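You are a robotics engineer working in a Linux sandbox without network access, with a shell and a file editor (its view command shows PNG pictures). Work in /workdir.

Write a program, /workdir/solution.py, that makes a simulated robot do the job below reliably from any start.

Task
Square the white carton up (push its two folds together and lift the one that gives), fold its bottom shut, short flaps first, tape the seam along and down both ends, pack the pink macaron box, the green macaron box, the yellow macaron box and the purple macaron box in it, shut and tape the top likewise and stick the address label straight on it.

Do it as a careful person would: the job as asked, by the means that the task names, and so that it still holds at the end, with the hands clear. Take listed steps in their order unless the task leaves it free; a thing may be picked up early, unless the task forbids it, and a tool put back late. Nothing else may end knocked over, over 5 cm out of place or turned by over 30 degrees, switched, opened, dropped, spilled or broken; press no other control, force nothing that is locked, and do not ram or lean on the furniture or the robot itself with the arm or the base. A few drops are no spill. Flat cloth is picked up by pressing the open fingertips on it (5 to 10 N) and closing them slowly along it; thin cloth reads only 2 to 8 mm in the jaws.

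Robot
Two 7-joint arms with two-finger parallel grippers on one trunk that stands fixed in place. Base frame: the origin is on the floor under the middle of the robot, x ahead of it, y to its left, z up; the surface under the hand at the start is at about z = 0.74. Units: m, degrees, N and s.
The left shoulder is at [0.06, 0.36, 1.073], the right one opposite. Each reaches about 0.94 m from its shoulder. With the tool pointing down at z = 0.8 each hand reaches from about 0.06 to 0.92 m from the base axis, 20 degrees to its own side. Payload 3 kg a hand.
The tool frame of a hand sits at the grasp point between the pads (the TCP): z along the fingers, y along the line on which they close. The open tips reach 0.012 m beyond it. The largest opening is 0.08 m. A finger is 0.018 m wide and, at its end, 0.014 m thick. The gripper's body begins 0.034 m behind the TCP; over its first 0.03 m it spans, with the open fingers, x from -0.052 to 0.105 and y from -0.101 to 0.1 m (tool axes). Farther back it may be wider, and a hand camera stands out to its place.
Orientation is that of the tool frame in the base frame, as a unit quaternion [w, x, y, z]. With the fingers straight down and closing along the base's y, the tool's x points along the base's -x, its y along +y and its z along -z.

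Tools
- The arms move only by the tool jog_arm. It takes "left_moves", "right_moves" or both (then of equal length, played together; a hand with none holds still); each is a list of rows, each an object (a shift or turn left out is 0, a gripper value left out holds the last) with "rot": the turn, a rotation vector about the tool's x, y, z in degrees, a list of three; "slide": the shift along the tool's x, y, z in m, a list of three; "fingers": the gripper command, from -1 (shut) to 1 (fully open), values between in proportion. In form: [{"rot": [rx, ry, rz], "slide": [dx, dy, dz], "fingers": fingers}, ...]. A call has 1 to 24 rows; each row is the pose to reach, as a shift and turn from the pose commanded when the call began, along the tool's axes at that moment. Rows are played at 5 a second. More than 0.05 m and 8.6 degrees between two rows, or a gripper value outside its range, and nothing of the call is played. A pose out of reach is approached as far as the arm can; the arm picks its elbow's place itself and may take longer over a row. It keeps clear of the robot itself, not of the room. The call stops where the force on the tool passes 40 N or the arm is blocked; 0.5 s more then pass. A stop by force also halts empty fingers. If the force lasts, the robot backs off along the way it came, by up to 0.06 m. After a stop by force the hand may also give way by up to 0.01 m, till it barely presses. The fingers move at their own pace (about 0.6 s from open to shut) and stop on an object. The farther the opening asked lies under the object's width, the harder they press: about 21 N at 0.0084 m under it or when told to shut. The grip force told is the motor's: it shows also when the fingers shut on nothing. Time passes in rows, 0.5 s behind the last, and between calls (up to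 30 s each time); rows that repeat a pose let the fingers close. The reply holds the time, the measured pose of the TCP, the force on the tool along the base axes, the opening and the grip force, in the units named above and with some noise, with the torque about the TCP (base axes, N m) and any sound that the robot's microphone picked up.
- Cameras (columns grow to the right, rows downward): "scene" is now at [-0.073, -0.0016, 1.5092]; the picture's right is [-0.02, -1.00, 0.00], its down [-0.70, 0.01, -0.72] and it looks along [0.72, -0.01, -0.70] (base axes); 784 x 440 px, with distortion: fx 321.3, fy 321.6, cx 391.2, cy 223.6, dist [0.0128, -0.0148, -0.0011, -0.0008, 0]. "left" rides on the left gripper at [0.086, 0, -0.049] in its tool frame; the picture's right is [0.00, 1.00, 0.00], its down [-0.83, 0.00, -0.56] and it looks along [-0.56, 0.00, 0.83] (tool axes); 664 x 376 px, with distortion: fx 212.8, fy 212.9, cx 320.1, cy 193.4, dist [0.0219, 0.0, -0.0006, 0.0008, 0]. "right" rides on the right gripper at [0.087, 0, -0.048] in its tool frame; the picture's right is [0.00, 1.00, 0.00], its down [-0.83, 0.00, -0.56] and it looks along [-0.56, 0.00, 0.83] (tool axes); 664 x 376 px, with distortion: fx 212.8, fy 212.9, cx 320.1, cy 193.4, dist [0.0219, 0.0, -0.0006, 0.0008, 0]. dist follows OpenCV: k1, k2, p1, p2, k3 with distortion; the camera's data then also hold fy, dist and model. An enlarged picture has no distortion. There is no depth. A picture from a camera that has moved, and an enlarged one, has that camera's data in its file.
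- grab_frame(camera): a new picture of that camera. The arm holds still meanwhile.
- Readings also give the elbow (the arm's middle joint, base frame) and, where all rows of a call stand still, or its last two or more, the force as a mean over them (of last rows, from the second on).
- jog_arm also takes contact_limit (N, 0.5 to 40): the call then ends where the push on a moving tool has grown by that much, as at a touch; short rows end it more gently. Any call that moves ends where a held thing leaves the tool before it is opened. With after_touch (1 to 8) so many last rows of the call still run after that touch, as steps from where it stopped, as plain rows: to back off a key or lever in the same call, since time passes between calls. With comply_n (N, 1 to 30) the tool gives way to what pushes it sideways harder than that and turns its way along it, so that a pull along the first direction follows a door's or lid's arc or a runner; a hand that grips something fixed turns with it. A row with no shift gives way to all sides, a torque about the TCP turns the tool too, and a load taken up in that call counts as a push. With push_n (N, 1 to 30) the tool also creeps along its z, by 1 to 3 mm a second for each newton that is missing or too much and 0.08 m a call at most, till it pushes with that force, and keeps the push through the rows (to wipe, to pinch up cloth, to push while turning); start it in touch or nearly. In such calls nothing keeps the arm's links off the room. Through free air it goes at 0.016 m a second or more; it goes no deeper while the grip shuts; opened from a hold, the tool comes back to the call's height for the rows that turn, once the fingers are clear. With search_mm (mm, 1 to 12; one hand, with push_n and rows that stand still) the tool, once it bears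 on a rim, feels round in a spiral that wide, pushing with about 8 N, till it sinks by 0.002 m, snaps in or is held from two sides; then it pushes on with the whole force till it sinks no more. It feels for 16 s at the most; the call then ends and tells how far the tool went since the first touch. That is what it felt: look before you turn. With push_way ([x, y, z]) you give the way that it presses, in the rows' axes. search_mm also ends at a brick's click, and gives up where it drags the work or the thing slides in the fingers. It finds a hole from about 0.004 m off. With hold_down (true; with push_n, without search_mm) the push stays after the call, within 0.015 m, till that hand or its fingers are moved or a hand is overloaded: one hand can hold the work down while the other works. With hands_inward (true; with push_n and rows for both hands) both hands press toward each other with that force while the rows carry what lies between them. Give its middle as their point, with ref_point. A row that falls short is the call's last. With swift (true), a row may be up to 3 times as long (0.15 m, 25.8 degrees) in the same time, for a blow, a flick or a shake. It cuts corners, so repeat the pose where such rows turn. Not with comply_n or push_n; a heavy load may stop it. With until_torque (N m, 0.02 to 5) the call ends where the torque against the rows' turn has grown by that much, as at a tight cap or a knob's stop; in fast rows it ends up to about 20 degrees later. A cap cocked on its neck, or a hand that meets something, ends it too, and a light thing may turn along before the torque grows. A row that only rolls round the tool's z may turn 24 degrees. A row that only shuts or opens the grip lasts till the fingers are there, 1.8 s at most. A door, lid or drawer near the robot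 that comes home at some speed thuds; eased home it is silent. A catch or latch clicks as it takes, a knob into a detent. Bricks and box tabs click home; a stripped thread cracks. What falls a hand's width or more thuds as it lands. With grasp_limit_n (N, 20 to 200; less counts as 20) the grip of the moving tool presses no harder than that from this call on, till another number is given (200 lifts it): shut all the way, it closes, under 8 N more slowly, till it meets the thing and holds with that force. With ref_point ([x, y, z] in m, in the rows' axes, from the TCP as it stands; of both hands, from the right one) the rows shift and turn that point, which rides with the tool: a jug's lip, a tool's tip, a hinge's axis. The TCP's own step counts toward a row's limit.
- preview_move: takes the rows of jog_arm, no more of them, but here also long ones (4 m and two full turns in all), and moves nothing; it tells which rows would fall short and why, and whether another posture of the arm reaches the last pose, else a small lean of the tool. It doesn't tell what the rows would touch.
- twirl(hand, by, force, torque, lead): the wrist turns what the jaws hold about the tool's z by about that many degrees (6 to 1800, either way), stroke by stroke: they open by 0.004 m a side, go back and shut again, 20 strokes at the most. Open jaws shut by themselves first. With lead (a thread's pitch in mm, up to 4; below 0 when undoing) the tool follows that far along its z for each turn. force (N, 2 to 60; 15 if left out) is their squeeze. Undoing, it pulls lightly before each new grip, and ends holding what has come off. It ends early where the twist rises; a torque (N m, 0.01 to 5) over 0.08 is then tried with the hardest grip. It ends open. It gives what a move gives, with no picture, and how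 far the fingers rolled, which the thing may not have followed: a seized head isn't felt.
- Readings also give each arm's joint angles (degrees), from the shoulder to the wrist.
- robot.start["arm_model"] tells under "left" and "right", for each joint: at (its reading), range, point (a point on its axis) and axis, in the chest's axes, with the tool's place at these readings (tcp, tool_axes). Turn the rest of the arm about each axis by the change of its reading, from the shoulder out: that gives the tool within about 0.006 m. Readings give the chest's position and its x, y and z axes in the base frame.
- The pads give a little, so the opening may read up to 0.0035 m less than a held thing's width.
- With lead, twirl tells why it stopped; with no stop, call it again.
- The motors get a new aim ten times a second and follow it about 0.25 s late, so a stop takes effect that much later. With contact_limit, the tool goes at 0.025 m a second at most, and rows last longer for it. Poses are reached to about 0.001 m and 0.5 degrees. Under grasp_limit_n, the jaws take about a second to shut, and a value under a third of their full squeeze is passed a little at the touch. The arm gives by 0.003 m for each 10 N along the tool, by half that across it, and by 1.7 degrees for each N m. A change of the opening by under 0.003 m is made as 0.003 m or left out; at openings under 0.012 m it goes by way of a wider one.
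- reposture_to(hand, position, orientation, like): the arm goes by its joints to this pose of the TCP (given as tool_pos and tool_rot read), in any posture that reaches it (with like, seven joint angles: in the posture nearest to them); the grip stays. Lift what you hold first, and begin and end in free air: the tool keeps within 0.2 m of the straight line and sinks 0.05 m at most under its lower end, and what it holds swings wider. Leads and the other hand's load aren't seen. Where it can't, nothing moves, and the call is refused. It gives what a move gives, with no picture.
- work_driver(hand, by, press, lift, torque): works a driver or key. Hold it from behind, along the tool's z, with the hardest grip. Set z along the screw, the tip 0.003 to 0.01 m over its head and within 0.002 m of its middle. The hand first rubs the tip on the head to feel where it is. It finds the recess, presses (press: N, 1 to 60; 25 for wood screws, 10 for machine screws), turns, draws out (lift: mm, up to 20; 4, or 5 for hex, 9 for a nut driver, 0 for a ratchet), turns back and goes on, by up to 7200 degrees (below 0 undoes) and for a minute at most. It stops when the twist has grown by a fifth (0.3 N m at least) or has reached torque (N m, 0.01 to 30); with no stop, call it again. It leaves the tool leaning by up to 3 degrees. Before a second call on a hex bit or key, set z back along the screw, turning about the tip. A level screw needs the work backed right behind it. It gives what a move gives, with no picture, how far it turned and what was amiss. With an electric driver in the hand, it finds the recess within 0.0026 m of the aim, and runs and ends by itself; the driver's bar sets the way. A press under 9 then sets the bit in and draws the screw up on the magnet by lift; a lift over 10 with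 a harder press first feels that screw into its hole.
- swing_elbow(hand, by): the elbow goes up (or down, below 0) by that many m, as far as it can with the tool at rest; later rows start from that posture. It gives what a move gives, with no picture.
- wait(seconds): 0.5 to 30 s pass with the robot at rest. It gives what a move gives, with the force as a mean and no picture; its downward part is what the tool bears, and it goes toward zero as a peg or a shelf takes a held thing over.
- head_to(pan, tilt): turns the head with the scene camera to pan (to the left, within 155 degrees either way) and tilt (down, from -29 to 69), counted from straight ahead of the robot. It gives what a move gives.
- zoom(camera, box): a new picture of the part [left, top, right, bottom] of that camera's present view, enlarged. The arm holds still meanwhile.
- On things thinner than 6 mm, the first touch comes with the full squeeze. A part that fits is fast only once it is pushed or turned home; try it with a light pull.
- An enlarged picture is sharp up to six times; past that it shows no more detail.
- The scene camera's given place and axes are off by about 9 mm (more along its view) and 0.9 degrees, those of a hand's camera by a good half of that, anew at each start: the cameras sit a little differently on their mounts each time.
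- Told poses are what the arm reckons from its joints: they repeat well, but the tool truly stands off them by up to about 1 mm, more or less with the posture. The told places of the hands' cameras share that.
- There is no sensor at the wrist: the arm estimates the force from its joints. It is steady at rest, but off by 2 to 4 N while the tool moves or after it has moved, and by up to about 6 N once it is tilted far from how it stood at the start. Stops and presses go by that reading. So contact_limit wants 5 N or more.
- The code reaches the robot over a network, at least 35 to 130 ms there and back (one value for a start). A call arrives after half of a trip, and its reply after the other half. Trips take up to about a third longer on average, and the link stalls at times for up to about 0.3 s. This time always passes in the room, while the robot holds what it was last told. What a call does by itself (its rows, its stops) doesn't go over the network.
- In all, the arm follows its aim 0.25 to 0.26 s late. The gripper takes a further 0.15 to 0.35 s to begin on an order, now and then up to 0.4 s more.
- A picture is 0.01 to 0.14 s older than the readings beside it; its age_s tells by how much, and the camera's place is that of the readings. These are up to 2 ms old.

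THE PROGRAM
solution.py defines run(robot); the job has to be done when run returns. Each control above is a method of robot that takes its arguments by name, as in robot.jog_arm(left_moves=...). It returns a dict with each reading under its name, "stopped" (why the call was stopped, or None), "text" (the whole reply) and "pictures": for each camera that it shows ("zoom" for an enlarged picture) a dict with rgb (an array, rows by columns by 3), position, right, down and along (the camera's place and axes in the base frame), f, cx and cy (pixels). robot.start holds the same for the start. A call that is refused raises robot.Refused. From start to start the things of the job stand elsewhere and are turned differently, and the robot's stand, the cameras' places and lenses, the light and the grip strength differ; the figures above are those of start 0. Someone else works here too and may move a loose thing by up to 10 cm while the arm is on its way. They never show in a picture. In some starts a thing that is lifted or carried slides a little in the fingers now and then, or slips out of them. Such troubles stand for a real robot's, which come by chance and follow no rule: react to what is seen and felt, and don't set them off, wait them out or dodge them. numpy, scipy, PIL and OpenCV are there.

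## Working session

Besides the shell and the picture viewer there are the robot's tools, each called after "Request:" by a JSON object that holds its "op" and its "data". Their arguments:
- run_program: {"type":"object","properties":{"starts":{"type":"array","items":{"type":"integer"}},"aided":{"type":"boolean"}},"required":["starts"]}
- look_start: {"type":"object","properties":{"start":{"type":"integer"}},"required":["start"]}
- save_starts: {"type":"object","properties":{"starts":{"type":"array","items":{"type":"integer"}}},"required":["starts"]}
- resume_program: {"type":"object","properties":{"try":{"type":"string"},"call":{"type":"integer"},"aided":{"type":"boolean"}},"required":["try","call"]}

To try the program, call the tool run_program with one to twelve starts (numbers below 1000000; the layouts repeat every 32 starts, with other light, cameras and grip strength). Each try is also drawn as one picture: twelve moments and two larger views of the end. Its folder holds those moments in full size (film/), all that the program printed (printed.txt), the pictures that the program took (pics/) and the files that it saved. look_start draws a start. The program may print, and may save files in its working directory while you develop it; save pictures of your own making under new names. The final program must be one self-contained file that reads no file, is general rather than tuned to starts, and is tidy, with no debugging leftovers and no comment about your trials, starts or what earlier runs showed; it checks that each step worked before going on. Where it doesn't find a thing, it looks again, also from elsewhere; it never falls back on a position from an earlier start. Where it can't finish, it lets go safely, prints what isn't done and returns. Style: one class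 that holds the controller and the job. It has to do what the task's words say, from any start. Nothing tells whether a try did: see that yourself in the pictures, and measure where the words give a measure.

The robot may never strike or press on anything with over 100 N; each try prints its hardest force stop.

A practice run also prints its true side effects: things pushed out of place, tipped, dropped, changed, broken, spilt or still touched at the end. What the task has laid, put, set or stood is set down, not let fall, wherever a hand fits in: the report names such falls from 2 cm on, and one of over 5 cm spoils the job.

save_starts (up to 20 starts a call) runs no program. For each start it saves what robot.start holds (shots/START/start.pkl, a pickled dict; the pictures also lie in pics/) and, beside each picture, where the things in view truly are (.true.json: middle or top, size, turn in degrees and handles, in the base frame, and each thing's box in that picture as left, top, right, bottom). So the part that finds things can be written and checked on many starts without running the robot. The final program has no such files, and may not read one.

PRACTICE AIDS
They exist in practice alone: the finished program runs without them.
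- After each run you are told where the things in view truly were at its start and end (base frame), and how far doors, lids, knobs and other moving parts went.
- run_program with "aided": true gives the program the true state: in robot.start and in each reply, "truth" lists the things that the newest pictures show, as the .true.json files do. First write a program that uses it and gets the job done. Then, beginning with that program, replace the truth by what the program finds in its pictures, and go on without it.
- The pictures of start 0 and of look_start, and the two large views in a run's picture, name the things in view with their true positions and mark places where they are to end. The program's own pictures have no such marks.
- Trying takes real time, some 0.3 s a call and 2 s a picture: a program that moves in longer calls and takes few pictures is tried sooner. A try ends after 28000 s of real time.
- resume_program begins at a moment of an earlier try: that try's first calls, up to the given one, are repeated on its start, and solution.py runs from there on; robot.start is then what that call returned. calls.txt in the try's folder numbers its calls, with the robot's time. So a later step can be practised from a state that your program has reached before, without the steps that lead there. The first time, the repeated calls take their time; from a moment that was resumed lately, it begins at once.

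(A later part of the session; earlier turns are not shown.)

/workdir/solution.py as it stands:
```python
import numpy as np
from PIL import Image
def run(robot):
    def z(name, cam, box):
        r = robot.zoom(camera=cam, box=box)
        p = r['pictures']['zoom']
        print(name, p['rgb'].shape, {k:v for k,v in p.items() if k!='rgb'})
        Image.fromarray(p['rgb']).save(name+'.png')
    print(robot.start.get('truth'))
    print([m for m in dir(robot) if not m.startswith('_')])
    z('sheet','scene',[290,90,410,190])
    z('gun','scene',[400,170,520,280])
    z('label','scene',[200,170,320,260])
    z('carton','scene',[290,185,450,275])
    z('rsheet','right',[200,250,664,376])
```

Request:
{"op": "run_program", "data": {"starts": [12], "aided": true}}

```text
start 12: the program ran to its end; ended at 2 s after 5 calls; force stops 0; side effects: none; picture: runs/002_start12/film.png
truly, at the start (base frame, m): white carton middle [0.64, 0.111, 0.742], turned -92.0 degrees; pink macaron box middle [0.496, 0.338, 0.762], turned 34.0 degrees; white carton inside top [0.59, 0.113, 0.823], turned -92.0 degrees; green macaron box middle [0.671, 0.499, 0.762], turned 156.0 degrees; yellow macaron box middle [0.539, -0.418, 0.762], turned -178.0 degrees; purple macaron box middle [0.859, -0.394, 0.762], turned -66.0 degrees; address label middle [0.703, 0.334, 0.815], turned -100.0 degrees; white carton left bottom flap middle [0.549, 0.15, 0.748], turned to 0.0 degrees (shut 90.0, open 0.0); white carton front bottom flap middle [0.543, 0.115, 0.742], turned to 0.0 degrees (shut 90.0, open 0.0); red tape gun middle [0.608, -0.247, 0.769], turned -2.0 degrees; white carton left wall middle [0.641, 0.146, 0.748], turned to 2.0 degrees (shut 90.0, open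 0.0); label feeder middle [0.729, 0.329, 0.777], turned -100.0 degrees; white carton back bottom flap middle [0.538, -0.045, 0.751], turned to 0.0 degrees (shut 90.0, open 0.0); white carton back wall middle [0.634, -0.049, 0.751], turned to 178.0 degrees (shut 90.0, open 0.0); white carton left top flap middle [0.733, 0.143, 0.748], turned to 0.0 degrees (shut 90.0, open 0.0); white carton front top flap middle [0.736, 0.107, 0.742], turned to 0.0 degrees (shut 90.0, open 0.0)
truly, at the end (base frame, m): white carton middle [0.64, 0.111, 0.742], turned -92.0 degrees; pink macaron box middle [0.496, 0.338, 0.762], turned 34.0 degrees; white carton inside top [0.59, 0.113, 0.823], turned -92.0 degrees; green macaron box middle [0.671, 0.499, 0.762], turned 156.0 degrees; yellow macaron box middle [0.539, -0.418, 0.762], turned -178.0 degrees; purple macaron box middle [0.859, -0.394, 0.762], turned -66.0 degrees; address label middle [0.703, 0.334, 0.815], turned -100.0 degrees; white carton left bottom flap middle [0.549, 0.15, 0.748], turned to 0.0 degrees (shut 90.0, open 0.0); white carton front bottom flap middle [0.543, 0.115, 0.742], turned to 0.0 degrees (shut 90.0, open 0.0); red tape gun middle [0.608, -0.247, 0.769], turned -2.0 degrees; white carton left wall middle [0.641, 0.146, 0.748], turned to 2.0 degrees (shut 90.0, open 0.0); label feeder middle [0.729, 0.329, 0.777], turned -100.0 degrees; white carton right bottom flap middle [0.54, -0.08, 0.745], turned to -0.0 degrees (shut 90.0, open 0.0); white carton back bottom flap middle [0.538, -0.045, 0.751], turned to 0.0 degrees (shut 90.0, open 0.0); white carton right wall middle [0.632, -0.084, 0.745], turned to 2.0 degrees (shut 90.0, open 0.0); white carton back wall middle [0.634, -0.049, 0.751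], turned to 178.0 degrees (shut 90.0, open 0.0)
truly, parts that move: white carton left bottom flap turns from 90 (shut) to 0 (open) degrees: 0 at the start, 0 to 0 on the way, 0 at the end; white carton front bottom flap turns from 90 (shut) to 0 (open) degrees: 0 at the start, 0 to 0 on the way, 0 at the end; white carton left wall turns from 90 (shut) to 0 (open) degrees: 2 at the start, 2 to 2 on the way, 2 at the end; white carton back bottom flap turns from 90 (shut) to 0 (open) degrees: 0 at the start, 0 to 0 on the way, 0 at the end; white carton back wall turns from 90 (shut) to 0 (open) degrees: 178 at the start, 178 to 178 on the way, 178 at the end; white carton left top flap turns from 90 (shut) to 0 (open) degrees: 0 at the start, 0 to 0 on the way, 0 at the end; white carton front top flap turns from 90 (shut) to 0 (open) degrees: 0 at the start, 0 to 0 on the way, 0 at the end; white carton right bottom flap turns from 90 (shut) to 0 (open) degrees: -0 at the start, -0 to -0 on the way, -0 at the end
carton left wall', 'centre': [0.641, 0.146, 0.748], 'moves': 'turns', 'axis': [-1.0, 0.04, 0.0], 'pivot': [0.638, 0.066, 0.749], 'now': 2.0, 'shut_open': [90.0, 0.0]}, {'name': 'label feeder', 'centre': [0.729, 0.329, 0.777], 'size': [0.12, 0.118, 0.075], 'yaw': -100.0, 'tilt': 0, 'foot_top_z': [0.74, 0.815]}, {'name': 'white carton back bottom flap', 'centre': [0.538, -0.045, 0.751], 'handles': [[0.504, -0.081, 0.751]], 'moves': 'turns', 'axis': [-0.04, -1.0, 0.0], 'pivot': [0.578, -0.047, 0.751], 'now': 0.0, 'shut_open': [90.0, 0.0]}, {'name': 'white carton back wall', 'centre': [0.634, -0.049, 0.751], 'moves': 'turns', 'axis': [-1.0, 0.04, 0.0], 'pivot': [0.63, -0.164, 0.749], 'now': 178.0, 'shut_open': [90.0, 0.0]}, {'name': 'white carton left top flap',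 'centre': [0.733, 0.143, 0.748], 'handles': [[0.766, 0.142, 0.748]], 'moves': 'turns', 'axis': [0.04, 1.0, -0.03], 'pivot': [0.693, 0.144, 0.748], 'now': 0.0, 'shut_open': [90.0, 0.0]}, {'name': 'white carton front top flap', 'centre': [0.736, 0.107, 0.742], 'handles': [[0.768, 0.106, 0.742]], 'moves': 'turns', 'axis': [-0.04, -1.0, 0.0], 'pivot': [0.695, 0.109, 0.742], 'now': 0.0, 'shut_open': [90.0, 0.0]}]
['Refused', 'start']
sheet (443, 784, 3) {'position': array([-0.0764, -0.0042,  1.5038]), 'right': array([-0.0477, -0.9989,  0.    ]), 'down': array([-0.7392,  0.0353, -0.6726]), 'along': array([ 0.6718, -0.0321, -0.74  ]), 'f': 1386.8, 'cx': 574.8, 'cy': 592.4, 'age_s': 0.041}
gun (443, 784, 3) {'position': array([-0.0764, -0.0042,  1.5038]), 'right': array([-0.0477, -0.9989,  0.    ]), 'down': array([-0.7392,  0.0353, -0.6726]), 'along': array([ 0.6718, -0.0321, -0.74  ]), 'f': 1257.4, 'cx': 114.4, 'cy': 215.7, 'age_s': 0.034}
label (443, 784, 3) {'position': array([-0.0764, -0.0042,  1.5038]), 'right': array([-0.0477, -0.9989,  0.    ]), 'down': array([-0.7392,  0.0353, -0.6726]), 'along': array([ 0.6718, -0.0321, -0.74  ]), 'f': 1537.0, 'cx': 1037.2, 'cy': 263.8, 'age_s': 0.041}
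carton (443, 784, 3) {'position': array([-0.0764, -0.0042,  1.5038]), 'right': array([-0.0477, -0.9989,  0.    ]), 'down': array([-0.7392,  0.0353, -0.6726]), 'along': array([ 0.6718, -0.0321, -0.74  ]), 'f': 1527.2, 'cx': 495.4, 'cy': 190.2, 'age_s': 0.024}
rsheet (377, 664, 3) {'position': array([ 0.4581, -0.2062,  1.1291]), 'right': array([1.1e-03, 1.0e+00, 9.0e-04]), 'down': array([ 0.8273, -0.0015,  0.5617]), 'along': array([ 5.617e-01,  1.000e-04, -8.273e-01]), 'f': 317.6, 'cx': 178.0, 'cy': 92.3, 'age_s': 0.053}
```

```bash
cd /workdir; ls -R runs | head -50; python3 -c "
from PIL import Image
im=Image.new('RGB',(784*2,443*2))
for i,n in enumerate(['sheet','gun','label','carton']):
    im.paste(Image.open(f'runs/002_start12/{n}.png'),((i%2)*784,(i//2)*443))
im.save('pics/m0.png')
"
```

```text
runs:
002_start12

runs/002_start12:
calls.txt
carton.png
film
film.png
gun.png
label.png
pics
printed.txt
rsheet.png
sheet.png
solution.py

runs/002_start12/film:
00_0s.png
01_0s.png
02_0s.png
03_0s.png
04_0s.png
05_0s.png
06_2s.png
07_2s.png
08_2s.png
09_2s.png
10_2s.png
11_2s.png

runs/002_start12/pics:
000_left.json
000_left.png
000_right.json
000_right.png
000_scene.json
000_scene.png
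001_zoom.json
001_zoom.png
002_zoom.json
002_zoom.png
003_zoom.json
003_zoom.png
004_zoom.json
004_zoom.png
005_zoom.json
005_zoom.png
```

View /workdir/pics/m0.png

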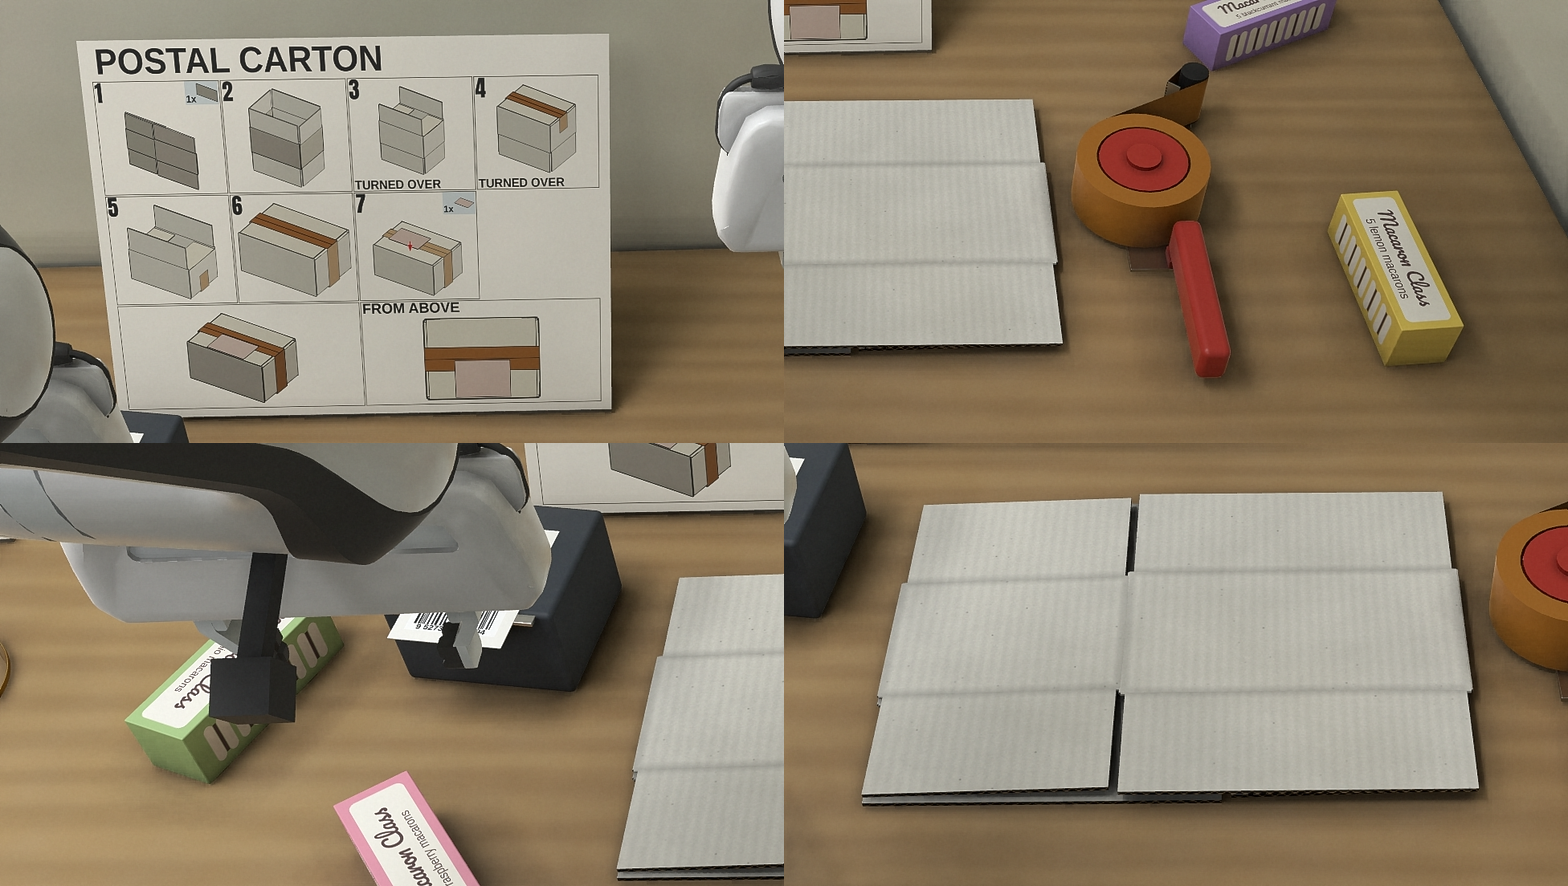

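View /workdir/runs/002_start12/film.png

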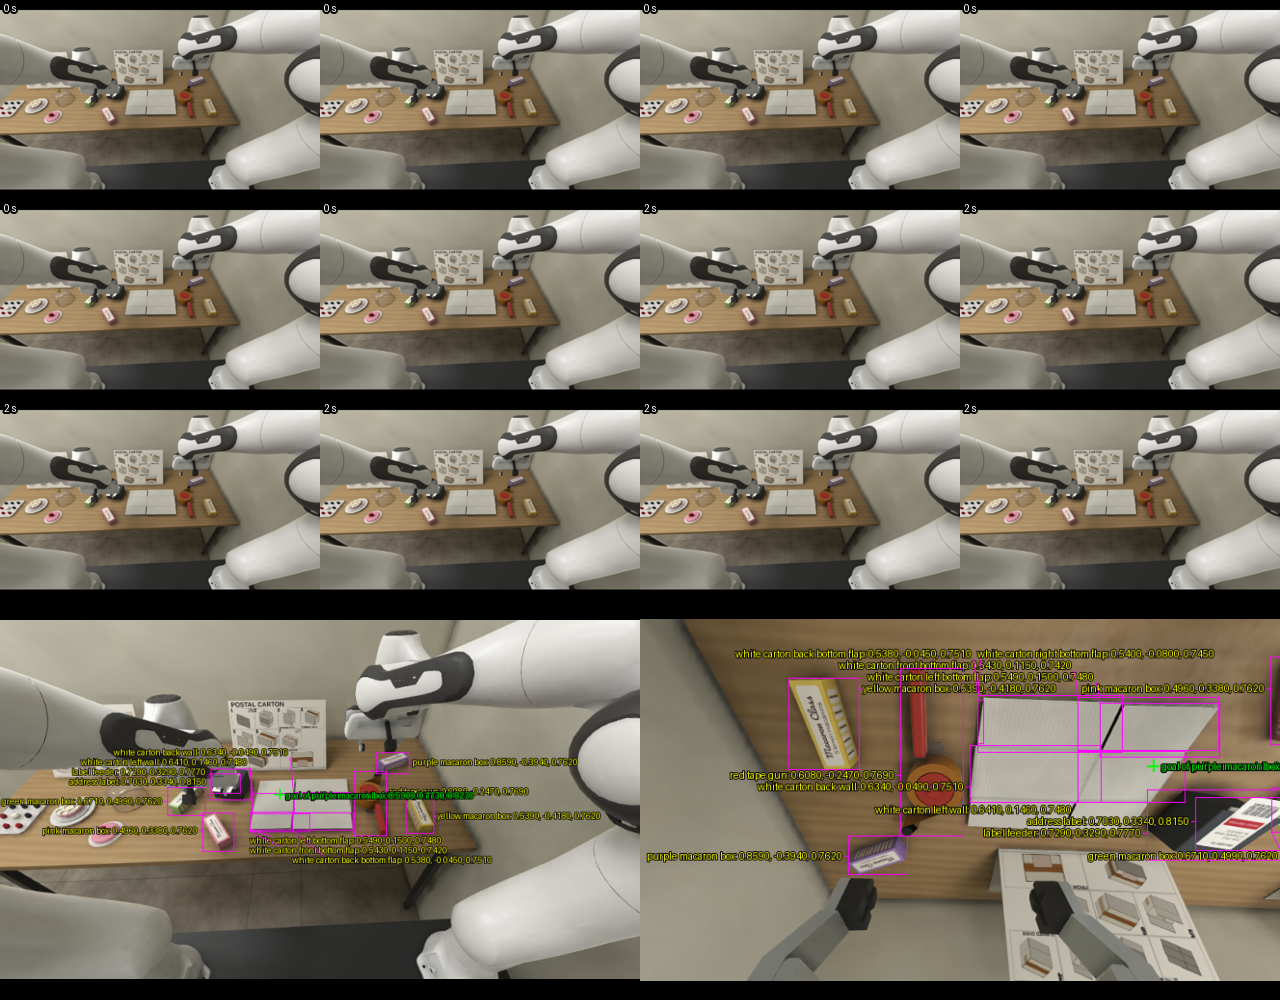

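```bash
mkdir -p /workdir/dev; cd /workdir/dev; cat > core.py <<'EOF'
import numpy as np
import cv2
from PIL import Image
from scipy.spatial.transform import Rotation as Rot
np.set_printoptions(precision=4, suppress=True, linewidth=160)
L, R = 'left', 'right'
X, Y, Z = np.eye(3)
def unit(v):
    v = np.asarray(v, float); return v / np.linalg.norm(v)
def rot(axis, deg):
    return Rot.from_rotvec(unit(axis) * np.radians(deg)).as_matrix()
def frame(z, x=None, y=None):
    z = unit(z)
    if x is not None:
        y = unit(np.cross(z, x))
    else:
        y = unit(np.asarray(y, float) - z * np.dot(y, z))
    return np.column_stack([np.cross(y, z), y, z])
DOWN = frame(-Z, x=-X)
def A(*v): return np.array(v, float)
def grip_value(w): return float(np.clip(w / 0.04 - 1, -1, 1))
class Bot:
    def __init__(s, robot):
        s.r = robot; s.last = robot.start; s.cmd = {}; s.n = 0
        s.truth = {}
        s.note(robot.start)
        s.sync(L); s.sync(R)
    def note(s, rep):
        if 'left_tool_pos' in rep: s.last = rep
        for t in rep.get('truth', []) or []: s.truth[t['name']] = t
        s.rep = rep
        return rep
    def pose(s, h):
        q = s.last[h + '_tool_rot']
        return np.array(s.last[h + '_tool_pos'], float), Rot.from_quat([q[1], q[2], q[3], q[0]]).as_matrix()
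    def force(s, h): return np.array(s.last[h + '_contact_force'], float)
    def opening(s, h): return s.last[h + '_opening']
    def joints(s, h): return np.array(s.last[h + '_joint angles'], float)
    def sync(s, h): s.cmd[h] = s.pose(h)
    def call(s, name, **k):
        s.n += 1
        return s.note(getattr(s.r, name)(**k))
    def path(s, left=None, right=None, v=0.15, w=40, hold=0, **opt):
        """left/right: lists of (p, R, width) ; None entries keep."""
        ways = {h: list(x) for h, x in ((L, left), (R, right)) if x}
        cur = {h: s.cmd[h] for h in ways}
        rows = {h: [] for h in ways}
        for i in range(len(next(iter(ways.values())))):
            tg = {}; n = 1
            for h in ways:
                p, M, g = (tuple(ways[h][i]) + (None, None))[:3]
                p = cur[h][0] if p is None else np.asarray(p, float)
                M = cur[h][1] if M is None else M
                rv = Rot.from_matrix(cur[h][1].T @ M).as_rotvec()
                tg[h] = p, M, g, rv
                n = max(n, int(np.ceil(np.linalg.norm(p - cur[h][0]) / (min(v, .245) * .2) - 1e-6)), int(np.ceil(np.degrees(np.linalg.norm(rv)) / (min(w, 42) * .2) - 1e-6)))
            for h in ways:
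                p, M, g, rv = tg[h]
                for k in range(1, n + 1):
                    rows[h].append((cur[h][0] + (p - cur[h][0]) * k / n, cur[h][1] @ Rot.from_rotvec(rv * k / n).as_matrix(), g))
                cur[h] = p, M
        for h in ways: rows[h] += [rows[h][-1]] * hold
        N = len(next(iter(rows.values())))
        for a in range(0, N, 24):
            args = {}
            for h in ways:
                p0, M0 = s.cmd[h]; out = []
                for p, M, g in rows[h][a:a + 24]:
                    row = {'slide': (M0.T @ (p - p0)).tolist(), 'rot': np.degrees(Rot.from_matrix(M0.T @ M).as_rotvec()).tolist()}
                    if g is not None: row['fingers'] = grip_value(g)
                    out.append(row)
                args[h + '_moves'] = out
            rep = s.call('jog_arm', **args, **opt)
            for h in ways:
                s.cmd[h] = rows[h][min(a + 24, N) - 1][:2]
            if rep['stopped'] or 'push_n' in opt or 'comply_n' in opt:
                if rep['stopped']: print('   STOP:', rep['stopped'])
                for h in ways: s.sync(h)
                if rep['stopped']: return rep
            for h in ways:
                e = np.linalg.norm(s.pose(h)[0] - s.cmd[h][0]); ea = np.degrees(Rot.from_matrix(s.pose(h)[1].T @ s.cmd[h][1]).magnitude())
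                if e > 0.012 or ea > 5:
                    print('   SHORT', h, round(e, 4), round(ea, 1), s.joints(h), s.extra()); s.sync(h)
        return rep
    def extra(s):
        return ' | '.join(l for l in s.rep['text'].split('\n') if not l.startswith(('left_', 'right_', 'chest', 'head', 'time', 'truth')))[:400]
    def go(s, h, p=None, M=None, g=None, **k):
        return s.path(**{h: [(p, M, g)]}, **k)
    def by(s, h, d, **k):
        return s.go(h, s.cmd[h][0] + d, **k)
    def grip(s, h, g, **k):
        return s.go(h, g=g, **k)
    def repost(s, h, p, M, like=None):
        q = Rot.from_matrix(M).as_quat()
        k = {} if like is None else {'like': [float(x) for x in like]}
        rep = s.call('reposture_to', hand=h, position=[float(x) for x in p], orientation=[q[3], q[0], q[1], q[2]], **k)
        s.sync(h); return rep
    def snap(s, name, cam='scene', box=None):
        rep = s.call('zoom', camera=cam, box=[int(b) for b in box]) if box is not None else s.call('grab_frame', camera=cam)
        pic = rep['pictures']['zoom' if box is not None else cam]
        if name: Image.fromarray(pic['rgb']).save(name + '.png')
        return pic
    def st(s, tag=''):
        print(tag, 't=%.0f' % s.last['time'], ' '.join('%s p%s F%s o%.4f' % (h[0].upper(), s.pose(h)[0], np.round(s.force(h), 1), s.opening(h)) for h in (L, R)), s.extra())
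    def cam_at(s, h, eye, target, up):
        a = unit(np.asarray(target, float) - eye); r = unit(np.cross(a, up)); d = np.cross(a, r)
        C = np.column_stack([r, d, a]); T = np.column_stack([[0, 1, 0], [-.8267, 0, -.5626], [-.5626, 0, .8267]])
        M = Rot.from_matrix(C @ T.T).as_matrix()
        return np.asarray(eye) - M @ A(.086, 0, -.049), M
EOF
cat > mk.sh <<'EOF'
#!/bin/bash
# usage: mk.sh part1.py part2.py ...
cd /workdir/dev; cat core.py "$@" > ../solution.py; python3 -m py_compile ../solution.py
EOF
chmod +x mk.sh
cat > mont.py <<'EOF'
#!/usr/bin/env python3
import sys,glob,os
from PIL import Image, ImageDraw
# mont.py cols scale name...   (names in the newest run, or paths)
cols=int(sys.argv[1]); sc=float(sys.argv[2])
run=sorted(glob.glob('/workdir/runs/*'),key=lambda d:int(os.path.basename(d).split('_')[0]))[-1]
fs=[]
for n in sys.argv[3:]:
    fs+= sorted(glob.glob(n)) if '/' in n and glob.glob(n) else sorted(glob.glob(f'{run}/{n}.png'))
ims=[Image.open(f).convert('RGB') for f in fs]
w=int(max(i.width for i in ims)*sc); h=int(max(i.height for i in ims)*sc)
M=Image.new('RGB',(w*cols,h*((len(ims)+cols-1)//cols)))
for k,i in enumerate(ims):
    i=i.resize((int(i.width*sc),int(i.height*sc)),Image.LANCZOS); ImageDraw.Draw(i).text((3,2),os.path.basename(fs[k])[:-4],fill=(255,255,0))
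    M.paste(i,((k%cols)*w,(k//cols)*h))
M.save('/workdir/pics/m.png'); print(run,M.size)
EOF
chmod +x mont.py
cat > e1.py <<'EOF'
def run(robot):
    b = Bot(robot)
    b.path(left=[(A(.45,.45,1.1),DOWN)], right=[(A(.45,-.35,1.1),DOWN)])
    b.st(); print(b.rep['text']); print(b.rep.keys())
    G = A(.63,-.247,.769)
    def look(h,name,eye,tgt,up,box=None):
        p,M = b.cam_at(h,eye,tgt,up); b.go(h,p,M); b.st(name); print(b.joints(h))
        b.snap(name,h,box)
    look(R,'g_top',A(.62,-.247,1.02),A(.62,-.247,.76),Y*0-X, [182,108,482,268])
    b.snap('g_top_full',R)
    look(R,'g_top2',A(.72,-.25,.96),A(.72,-.25,.76),-X, [232,138,432,248])
    b.go(R,A(.55,-.45,1.0),DOWN)
    look(R,'g_side',A(.70,-.45,.92),A(.69,-.247,.77),-Z, [182,108,482,268])
    b.go(R,A(.55,-.35,1.05),DOWN)
    b.go(R,A(.55,-.15,1.05),DOWN)
    look(R,'g_side2',A(.70,-.05,.92),A(.69,-.247,.77),-Z, [182,108,482,268])
    b.go(R,A(.55,-.35,1.05),DOWN)
    look(L,'l_top',A(.70,.334,1.05),A(.70,.334,.8),-X, [232,138,432,248])
    look(L,'l_front',A(.50,.36,.93),A(.70,.334,.8),-Z, [232,138,432,248])
    b.go(L,A(.55,.35,1.05),DOWN)
    look(L,'l_side',A(.66,.14,.92),A(.69,.334,.8),-Z, [232,138,432,248])
    b.snap('sheet1','scene',[285,100,345,150])
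    b.snap('sheet2','scene',[340,100,400,150])
    b.snap('sheet3','scene',[300,135,400,185])
EOF
./mk.sh e1.py
```

```text
(no output)
```

Request:
{"op": "run_program", "data": {"starts": [12]}}

```text
start 12: the program ran to its end; ended at 39 s after 24 calls; force stops 0; side effects: none; picture: runs/003_start12/film.png
truly, at the start (base frame, m): white carton middle [0.64, 0.111, 0.742], turned -92.0 degrees; pink macaron box middle [0.496, 0.338, 0.762], turned 34.0 degrees; white carton inside top [0.59, 0.113, 0.823], turned -92.0 degrees; green macaron box middle [0.671, 0.499, 0.762], turned 156.0 degrees; yellow macaron box middle [0.539, -0.418, 0.762], turned -178.0 degrees; purple macaron box middle [0.859, -0.394, 0.762], turned -66.0 degrees; address label middle [0.703, 0.334, 0.815], turned -100.0 degrees; white carton left bottom flap middle [0.549, 0.15, 0.748], turned to 0.0 degrees (shut 90.0, open 0.0); white carton front bottom flap middle [0.543, 0.115, 0.742], turned to 0.0 degrees (shut 90.0, open 0.0); red tape gun middle [0.608, -0.247, 0.769], turned -2.0 degrees; white carton left wall middle [0.641, 0.146, 0.748], turned to 2.0 degrees (shut 90.0, open 0.0); label feeder middle [0.729, 0.329, 0.777], turned -100.0 degrees; white carton back bottom flap middle [0.538, -0.045, 0.751], turned to 0.0 degrees (shut 90.0, open 0.0); white carton back wall middle [0.634, -0.049, 0.751], turned to 178.0 degrees (shut 90.0, open 0.0); white carton left top flap middle [0.733, 0.143, 0.748], turned to 0.0 degrees (shut 90.0, open 0.0); white carton front top flap middle [0.736, 0.107, 0.742], turned to 0.0 degrees (shut 90.0, open 0.0)
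truly, at the end (base frame, m): white carton middle [0.64, 0.111, 0.742], turned -92.0 degrees; pink macaron box middle [0.496, 0.338, 0.762], turned 34.0 degrees; white carton inside top [0.59, 0.113, 0.823], turned -92.0 degrees; green macaron box middle [0.671, 0.499, 0.762], turned 156.0 degrees; yellow macaron box middle [0.539, -0.418, 0.762], turned -178.0 degrees; purple macaron box middle [0.859, -0.394, 0.762], turned -66.0 degrees; address label middle [0.703, 0.334, 0.815], turned -100.0 degrees; label feeder middle [0.729, 0.329, 0.777], turned -100.0 degrees; white carton left wall middle [0.641, 0.146, 0.748], turned to 2.0 degrees (shut 90.0, open 0.0); white carton left top flap middle [0.733, 0.143, 0.748], turned to 0.0 degrees (shut 90.0, open 0.0); white carton front top flap middle [0.736, 0.107, 0.742], turned to 0.0 degrees (shut 90.0, open 0.0); white carton left bottom flap middle [0.549, 0.15, 0.748], turned to 0.0 degrees (shut 90.0, open 0.0); white carton front bottom flap middle [0.543, 0.115, 0.742], turned to 0.0 degrees (shut 90.0, open 0.0); leaflet middle [0.949, 0.128, 0.873], turned -91.0 degrees; red tape gun middle [0.608, -0.247, 0.769], turned -2.0 degrees; white carton back wall middle [0.634, -0.049, 0.751], turned to 178.0 degrees (shut 90.0, open 0.0)
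truly, parts that move: white carton left bottom flap turns from 90 (shut) to 0 (open) degrees: 0 at the start, 0 to 0 on the way, 0 at the end; white carton front bottom flap turns from 90 (shut) to 0 (open) degrees: 0 at the start, 0 to 0 on the way, 0 at the end; white carton left wall turns from 90 (shut) to 0 (open) degrees: 2 at the start, 2 to 2 on the way, 2 at the end; white carton back bottom flap turns from 90 (shut) to 0 (open) degrees: 0 at the start, 0 to 0 on the way, 0 at the end; white carton back wall turns from 90 (shut) to 0 (open) degrees: 178 at the start, 178 to 178 on the way, 178 at the end; white carton left top flap turns from 90 (shut) to 0 (open) degrees: 0 at the start, 0 to 0 on the way, 0 at the end; white carton front top flap turns from 90 (shut) to 0 (open) degrees: 0 at the start, 0 to 0 on the way, 0 at the end; white carton back top flap turns from 90 (shut) to 0 (open) degrees: 0 at the start, 0 to 0 on the way, 0 at the end
tool's z of", "right joints allow a turn about the tool's z of", 'chest position', 'chest axes', 'head pan, tilt', 'pictures'])
g_top t=5 L p[0.4499 0.4502 1.1   ] F[-1.5 -1.5 -0.3] o0.0800 R p[ 0.6635 -0.2468  0.9314] F[-0.1  2.2 -0.7] o0.0800 right joints allow a turn about the tool's z of: [120.0, -240.0]
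[ 8.3 42.9  0.8 73.5  4.7 97.5  8.2]
   SHORT right 0.0423 0.2 [  7.6  71.4   0.5  28.2   4.6 114.2   8.5] right hand out of reach, approached as far as the arm can: row 3 (row 3: the arm is stretched; short by 0.013 m and 0.0 degrees) | right joints allow a turn about the tool's z of: [110.0, -220.0]
g_top2 t=7 L p[0.4501 0.4499 1.0998] F[-0.6 -0.9 -1. ] o0.0800 R p[ 0.7272 -0.2494  0.8928] F[-0.2  2.6 -1.2] o0.0800 right hand out of reach, approached as far as the arm can: row 3 (row 3: the arm is stretched; short by 0.013 m and 0.0 degrees) | right joints allow a turn about the tool's z of: [110.0, -220.0]
[  7.6  71.4   0.5  28.2   4.6 114.2   8.5]
g_side t=13 L p[0.45   0.4501 1.0997] F[-2.  -1.1  0.5] o0.0800 R p[ 0.6951 -0.3522  0.9023] F[ 0.8 -0.6  0.4] o0.0800 right joints allow a turn about the tool's z of: [240.0, -140.0]
[  -8.5   28.1    5.8  105.7   21.4   50.5 -110.6]
g_side2 t=22 L p[0.45   0.4501 1.0997] F[-2.1 -0.5 -0.5] o0.0800 R p[ 0.6943 -0.1474  0.9008] F[0.8 0.4 0.9] o0.0800 right joints allow a turn about the tool's z of: [30.0, -350.0]
[ 37.2  37.7 -18.   91.   -6.8  60.8 118.3]
   SHORT left 0.0127 1.6 [  1.6  65.3  -0.2  28.4   1.2 119.    1.7] left hand out of reach, approached as far as the arm can: row 12 (row 12: the arm is stretched; short by 0.014 m and 1.0 degrees) | left joints allow a turn about the tool's z of: [210.0, -120.0]
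l_top t=30 L p[0.7324 0.3381 0.9657] F[-1.1 -1.9 -1.9] o0.0800 R p[ 0.5503 -0.349   1.0504] F[ 1.8  1.2 -0.4] o0.0800 left hand out of reach, approached as far as the arm can: row 12 (row 12: the arm is stretched; short by 0.014 m and 1.0 degrees) | left joints allow a turn about the tool's z of: [210.0, -120.0]
[  1.6  65.3  -0.2  28.4   1.2 119.    1.7]
l_front t=33 L p[0.5959 0.3473 0.9198] F[-1.5 -1.1  2. ] o0.0800 R p[ 0.5503 -0.3489  1.0504] F[ 0.6  0.7 -0.3] o0.0800 left joints allow a turn about the tool's z of: [250.0, -180.0]
[ -2.5   7.1   5.1 144.5  11.6   5.7 -16.3]
l_side t=38 L p[0.6741 0.2374 0.9109] F[0.1 0.2 2.4] o0.0800 R p[ 0.5502 -0.3489  1.0502] F[0.8 1.4 1. ] o0.0800 left joints allow a turn about the tool's z of: [340.0, 0.0]
[ 14.8  26.9   2.1 106.  -31.1  55.4 117.9]
```

```bash
cd /workdir/dev; ./mont.py 2 1 g_top g_top2 g_side g_side2 l_top l_front l_side sheet1; head -40 ../runs/003*/printed.txt | cut -c1-600; cat ../runs/003*/calls.txt | cut -c1-200 | head
```

```text
/workdir/runs/003_start12 (1568, 1772)
 t=2 L p[0.4504 0.4504 1.0992] F[-2.4 -2.2 -0.3] o0.0800 R p[ 0.4498 -0.3505  1.1004] F[ 1.9  1.1 -0.3] o0.0800 left joints allow a turn about the tool's z of: [250.0, -190.0] | right joints allow a turn about the tool's z of: [170.0, -270.0]
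time: 2.0
left_tool_pos: [0.4504, 0.4504, 1.0992]
left_tool_rot: [-0.001, 0.0, 1.0, -0.002]
left_contact_force: [-2.4, -2.2, -0.3]
left_torque: [0.2, -0.3, -0.06]
left_opening: 0.08
left_gripper_force: 0.0
left_joint angles: [-4.7, -27.3, -7.6, 141.8, -3.6, 65.5, -9.9]
left_elbow: [-0.013, 0.365, 1.3909]
right_tool_pos: [0.4498, -0.3505, 1.1004]
right_tool_rot: [0.0, 0.0, 1.0, 0.001]
right_contact_force: [1.9, 1.1, -0.3]
right_torque: [-0.07, -0.01, 0.09]
right_opening: 0.08
right_gripper_force: 0.1
right_joint angles: [5.0, -29.3, -3.3, 143.4, -1.6, 65.8, 2.8]
right_elbow: [-0.0221, -0.3717, 1.3889]
left joints allow a turn about the tool's z of: [250.0, -190.0]
right joints allow a turn about the tool's z of: [170.0, -270.0]
chest position: [0.0003, 0.0002, 1.0731]
chest axes: [[1.0, 0.0, -0.0003], [0.0, 1.0, -0.0001], [0.0003, 0.0001, 1.0]]
head pan, tilt: [-2.7, 47.7]
dict_keys(['stopped', 'text', 'time', 'left_tool_pos', 'left_tool_rot', 'left_contact_force', 'left_torque', 'left_opening', 'left_gripper_force', 'left_joint angles', 'left_elbow', 'right_tool_pos', 'right_tool_rot', 'right_contact_force', 'right_torque', 'right_opening', 'right_gripper_force', 'right_joint angles', 'right_elbow', "left joints allow a turn about the tool's z of", "right joints allow a turn about the tool's z of", 'chest position', 'chest axes', 'head pan, tilt', 'pictures'])
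g_top t=5 L p[0.4499 0.4502 1.1   ] F[-1.5 -1.5 -0.3] o0.0800 R p[ 0.6635 -0.2468  0.9314] F[-0.1  2.2 -0.7] o0.0800 right joints allow a turn about the tool's z of: [120.0, -240.0]
[ 8.3 42.9  0.8 73.5  4.7 97.5  8.2]
   SHORT right 0.0423 0.2 [  7.6  71.4   0.5  28.2   4.6 114.2   8.5] right hand out of reach, approached as far as the arm can: row 3 (row 3: the arm is stretched; short by 0.013 m and 0.0 degrees) | right joints allow a turn about the tool's z of: [110.0, -220.0]
g_top2 t=7 L p[0.4501 0.4499 1.0998] F[-0.6 -0.9 -1. ] o0.0800 R p[ 0.7272 -0.2494  0.8928] F[-0.2  2.6 -1.2] o0.0800 right hand out of reach, approached as far as the arm can: row 3 (row 3: the arm is stretched; short by 0.013 m and 0.0 degrees) | right joints allow a turn about the tool's z of: [110.0, -220.0]
[  7.6  71.4   0.5  28.2   4.6 114.2   8.5]
g_side t=13 L p[0.45   0.4501 1.0997] F[-2.  -1.1  0.5] o0.0800 R p[ 0.6951 -0.3522  0.9023] F[ 0.8 -0.6  0.4] o0.0800 right joints allow a turn about the tool's z of: [240.0, -140.0]
[  -8.5   28.1    5.8  105.7   21.4   50.5 -110.6]
g_side2 t=22 L p[0.45   0.4501 1.0997] F[-2.1 -0.5 -0.5] o0.0800 R p[ 0.6943 -0.1474  0.9008] F[0.8 0.4 0.9] o0.0800 right joints allow a turn about the tool's z of: [30.0, -350.0]
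[ 37.2  37.7 -18.   91.   -6.8  60.8 118.3]
   SHORT left 0.0127 1.6 [  1.6  65.3  -0.2  28.4   1.2 119.    1.7] left hand out of reach, approached as far as the arm can: row 12 (row 12: the arm is stretched; short by 0.014 m and 1.0 degrees) | left joints allow a turn about the tool's z of: [210.0, -120.0]
l_top t=30 L p[0.7324 0.3381 0.9657] F[-1.1 -1.9 -1.9] o0.0800 R p[ 0.5503 -0.349   1.0504] F[ 1.8  1.2 -0.4] o0.0800 left hand out of reach, approached as far as the arm can: row 12 (row 12: the arm is stretched; short by 0.014 m and 1.0 degrees) | left joints allow a turn about the tool's z of: [210.0, -120.0]
[  1.6  65.3  -0.2  28.4   1.2 119.    1.7]
l_front t=33 L p[0.5959 0.3473 0.9198] F[-1.5 -1.1  2. ] o0.0800 R p[ 0.5503 -0.3489  1.0504] F[ 0.6  0.7 -0.3] o0.0800 left joints allow a turn about the tool's z of: [250.0, -180.0]
[ -2.5   7.1   5.1 144.5  11.6   5.7 -16.3]
l_side t=38 L p[0.6741 0.2374 0.9109] F[0.1 0.2 2.4] o0.0800 R p[ 0.5502 -0.3489  1.0502] F[0.8 1.4 1. ] o0.0800 left joints allow a turn about the tool's z of: [340.0, 0.0]
[ 14.8  26.9   2.1 106.  -31.1  55.4 117.9]
1 2.0 s jog_arm
2 4.8 s jog_arm
3 4.9 s zoom
4 5.2 s grab_frame
5 6.8 s jog_arm
6 6.9 s zoom
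7 10.3 s jog_arm
8 13.3 s jog_arm
9 13.4 s zoom
10 16.6 s jog_arm
```

View /workdir/pics/m.png

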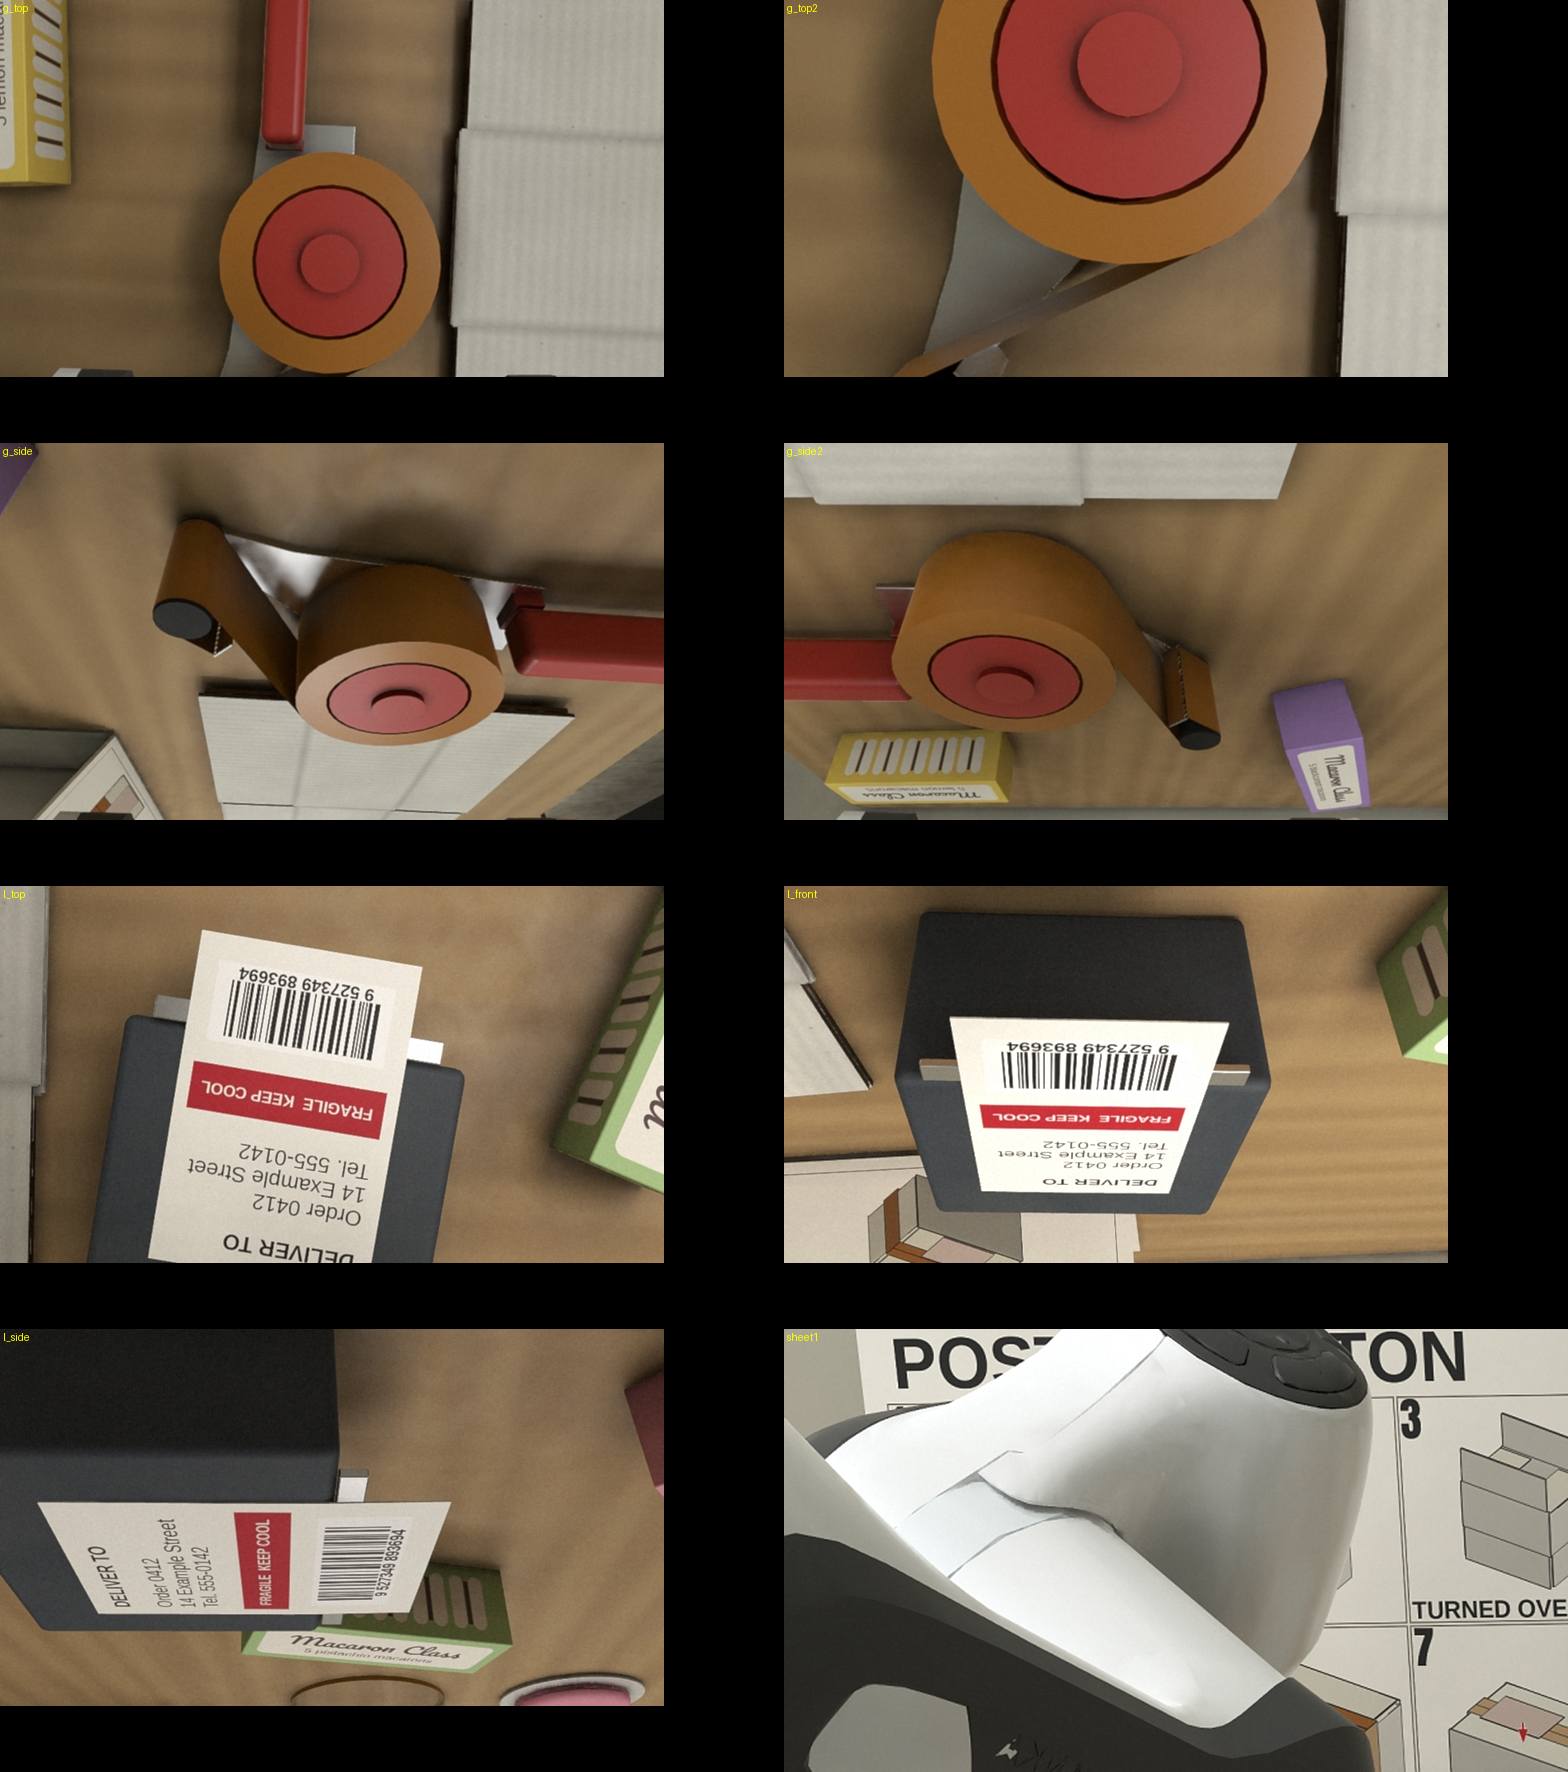

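```bash
cd /workdir/dev; python3 - <<'EOF'
import re
s=open('core.py').read()
s=s.replace("""        for t in rep.get('truth', []) or []: s.truth[t['name']] = t
""","""        if rep.get('truth'): s.fresh = {t['name']: t for t in rep['truth']}; s.truth.update(s.fresh)
""")
s+='''    def ct(s, tag=''):
        out = []
        for n, t in s.fresh.items():
            if n == 'white carton': out.append('C%s yaw%.0f tilt%s' % (t['centre'], t['yaw'], t['tilt']))
            elif n == 'white carton inside': out.append('in%s' % t.get('top', t.get('centre')))
            elif n.startswith('white carton'): out.append(''.join(w[0] for w in n.split()[2:]) + '=%.0f' % t['now'])
        print('  ', tag, ' '.join(sorted(out)))
'''
open('core.py','w').write(s)
EOF
cat > e2.py <<'EOF'
def run(robot):
    b = Bot(robot)
    b.ct('start')
    ML = frame(-Z, x=Y); MR = frame(-Z, x=-Y)
    b.path(left=[(A(.60,.15,1.0),DOWN,0),(A(.64,.15,.80),ML,0)], right=[(A(.60,-.09,1.0),DOWN,0),(A(.63,-.09,.80),MR,0)])
    print(b.rep['pictures'].keys(), 'truth' in b.rep); b.st(); print(b.joints(L), b.joints(R))
    for h in (L,R):
        b.by(h,-Z*.05,contact_limit=6,v=.03); b.st(h)
    b.call('wait',seconds=.5); b.st()
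    b.path(left=[(b.cmd[L][0]+A(-.09,0,0),)], right=[(b.cmd[R][0]+A(-.09,0,0),)], v=.05); b.st('slid')
    b.path(left=[(b.cmd[L][0]+A(0,0,.05),)], right=[(b.cmd[R][0]+A(0,0,.05),)])
    b.snap('a0'); b.ct()
    T=b.truth['white carton']; a=rot(Z,T['yaw'])@X; c=np.array(T['centre']); c[2]=.74
    lf=c-a*.115; rf=c+a*.275
    print(lf,rf)
    b.path(left=[(lf-a*.018+Z*.07,),(lf-a*.018+Z*.014,)], right=[(rf+a*.018+Z*.07,),(rf+a*.018+Z*.014,)],v=.08); b.st('down')
    b.snap('a1'); b.ct()
    for k in range(8):
        b.path(left=[(b.cmd[L][0]+a*.002,)], right=[(b.cmd[R][0]-a*.002,)],v=.02); b.st('push%d'%k); b.ct()
        if b.force(R)@a>12: break
    b.snap('a2'); b.ct()
    p0=b.cmd[R][0]
    for th in (6,10,15,20,25,30):
        t=np.radians(th); t0=np.radians(2)
        b.go(R,p0+a*.16*(np.cos(t)-np.cos(t0))+Z*.16*(np.sin(t)-np.sin(t0)),v=.04); b.st('th%d'%th); b.ct()
    b.snap('a3'); b.ct()
EOF
./mk.sh e2.py
```

```text
(no output)
```

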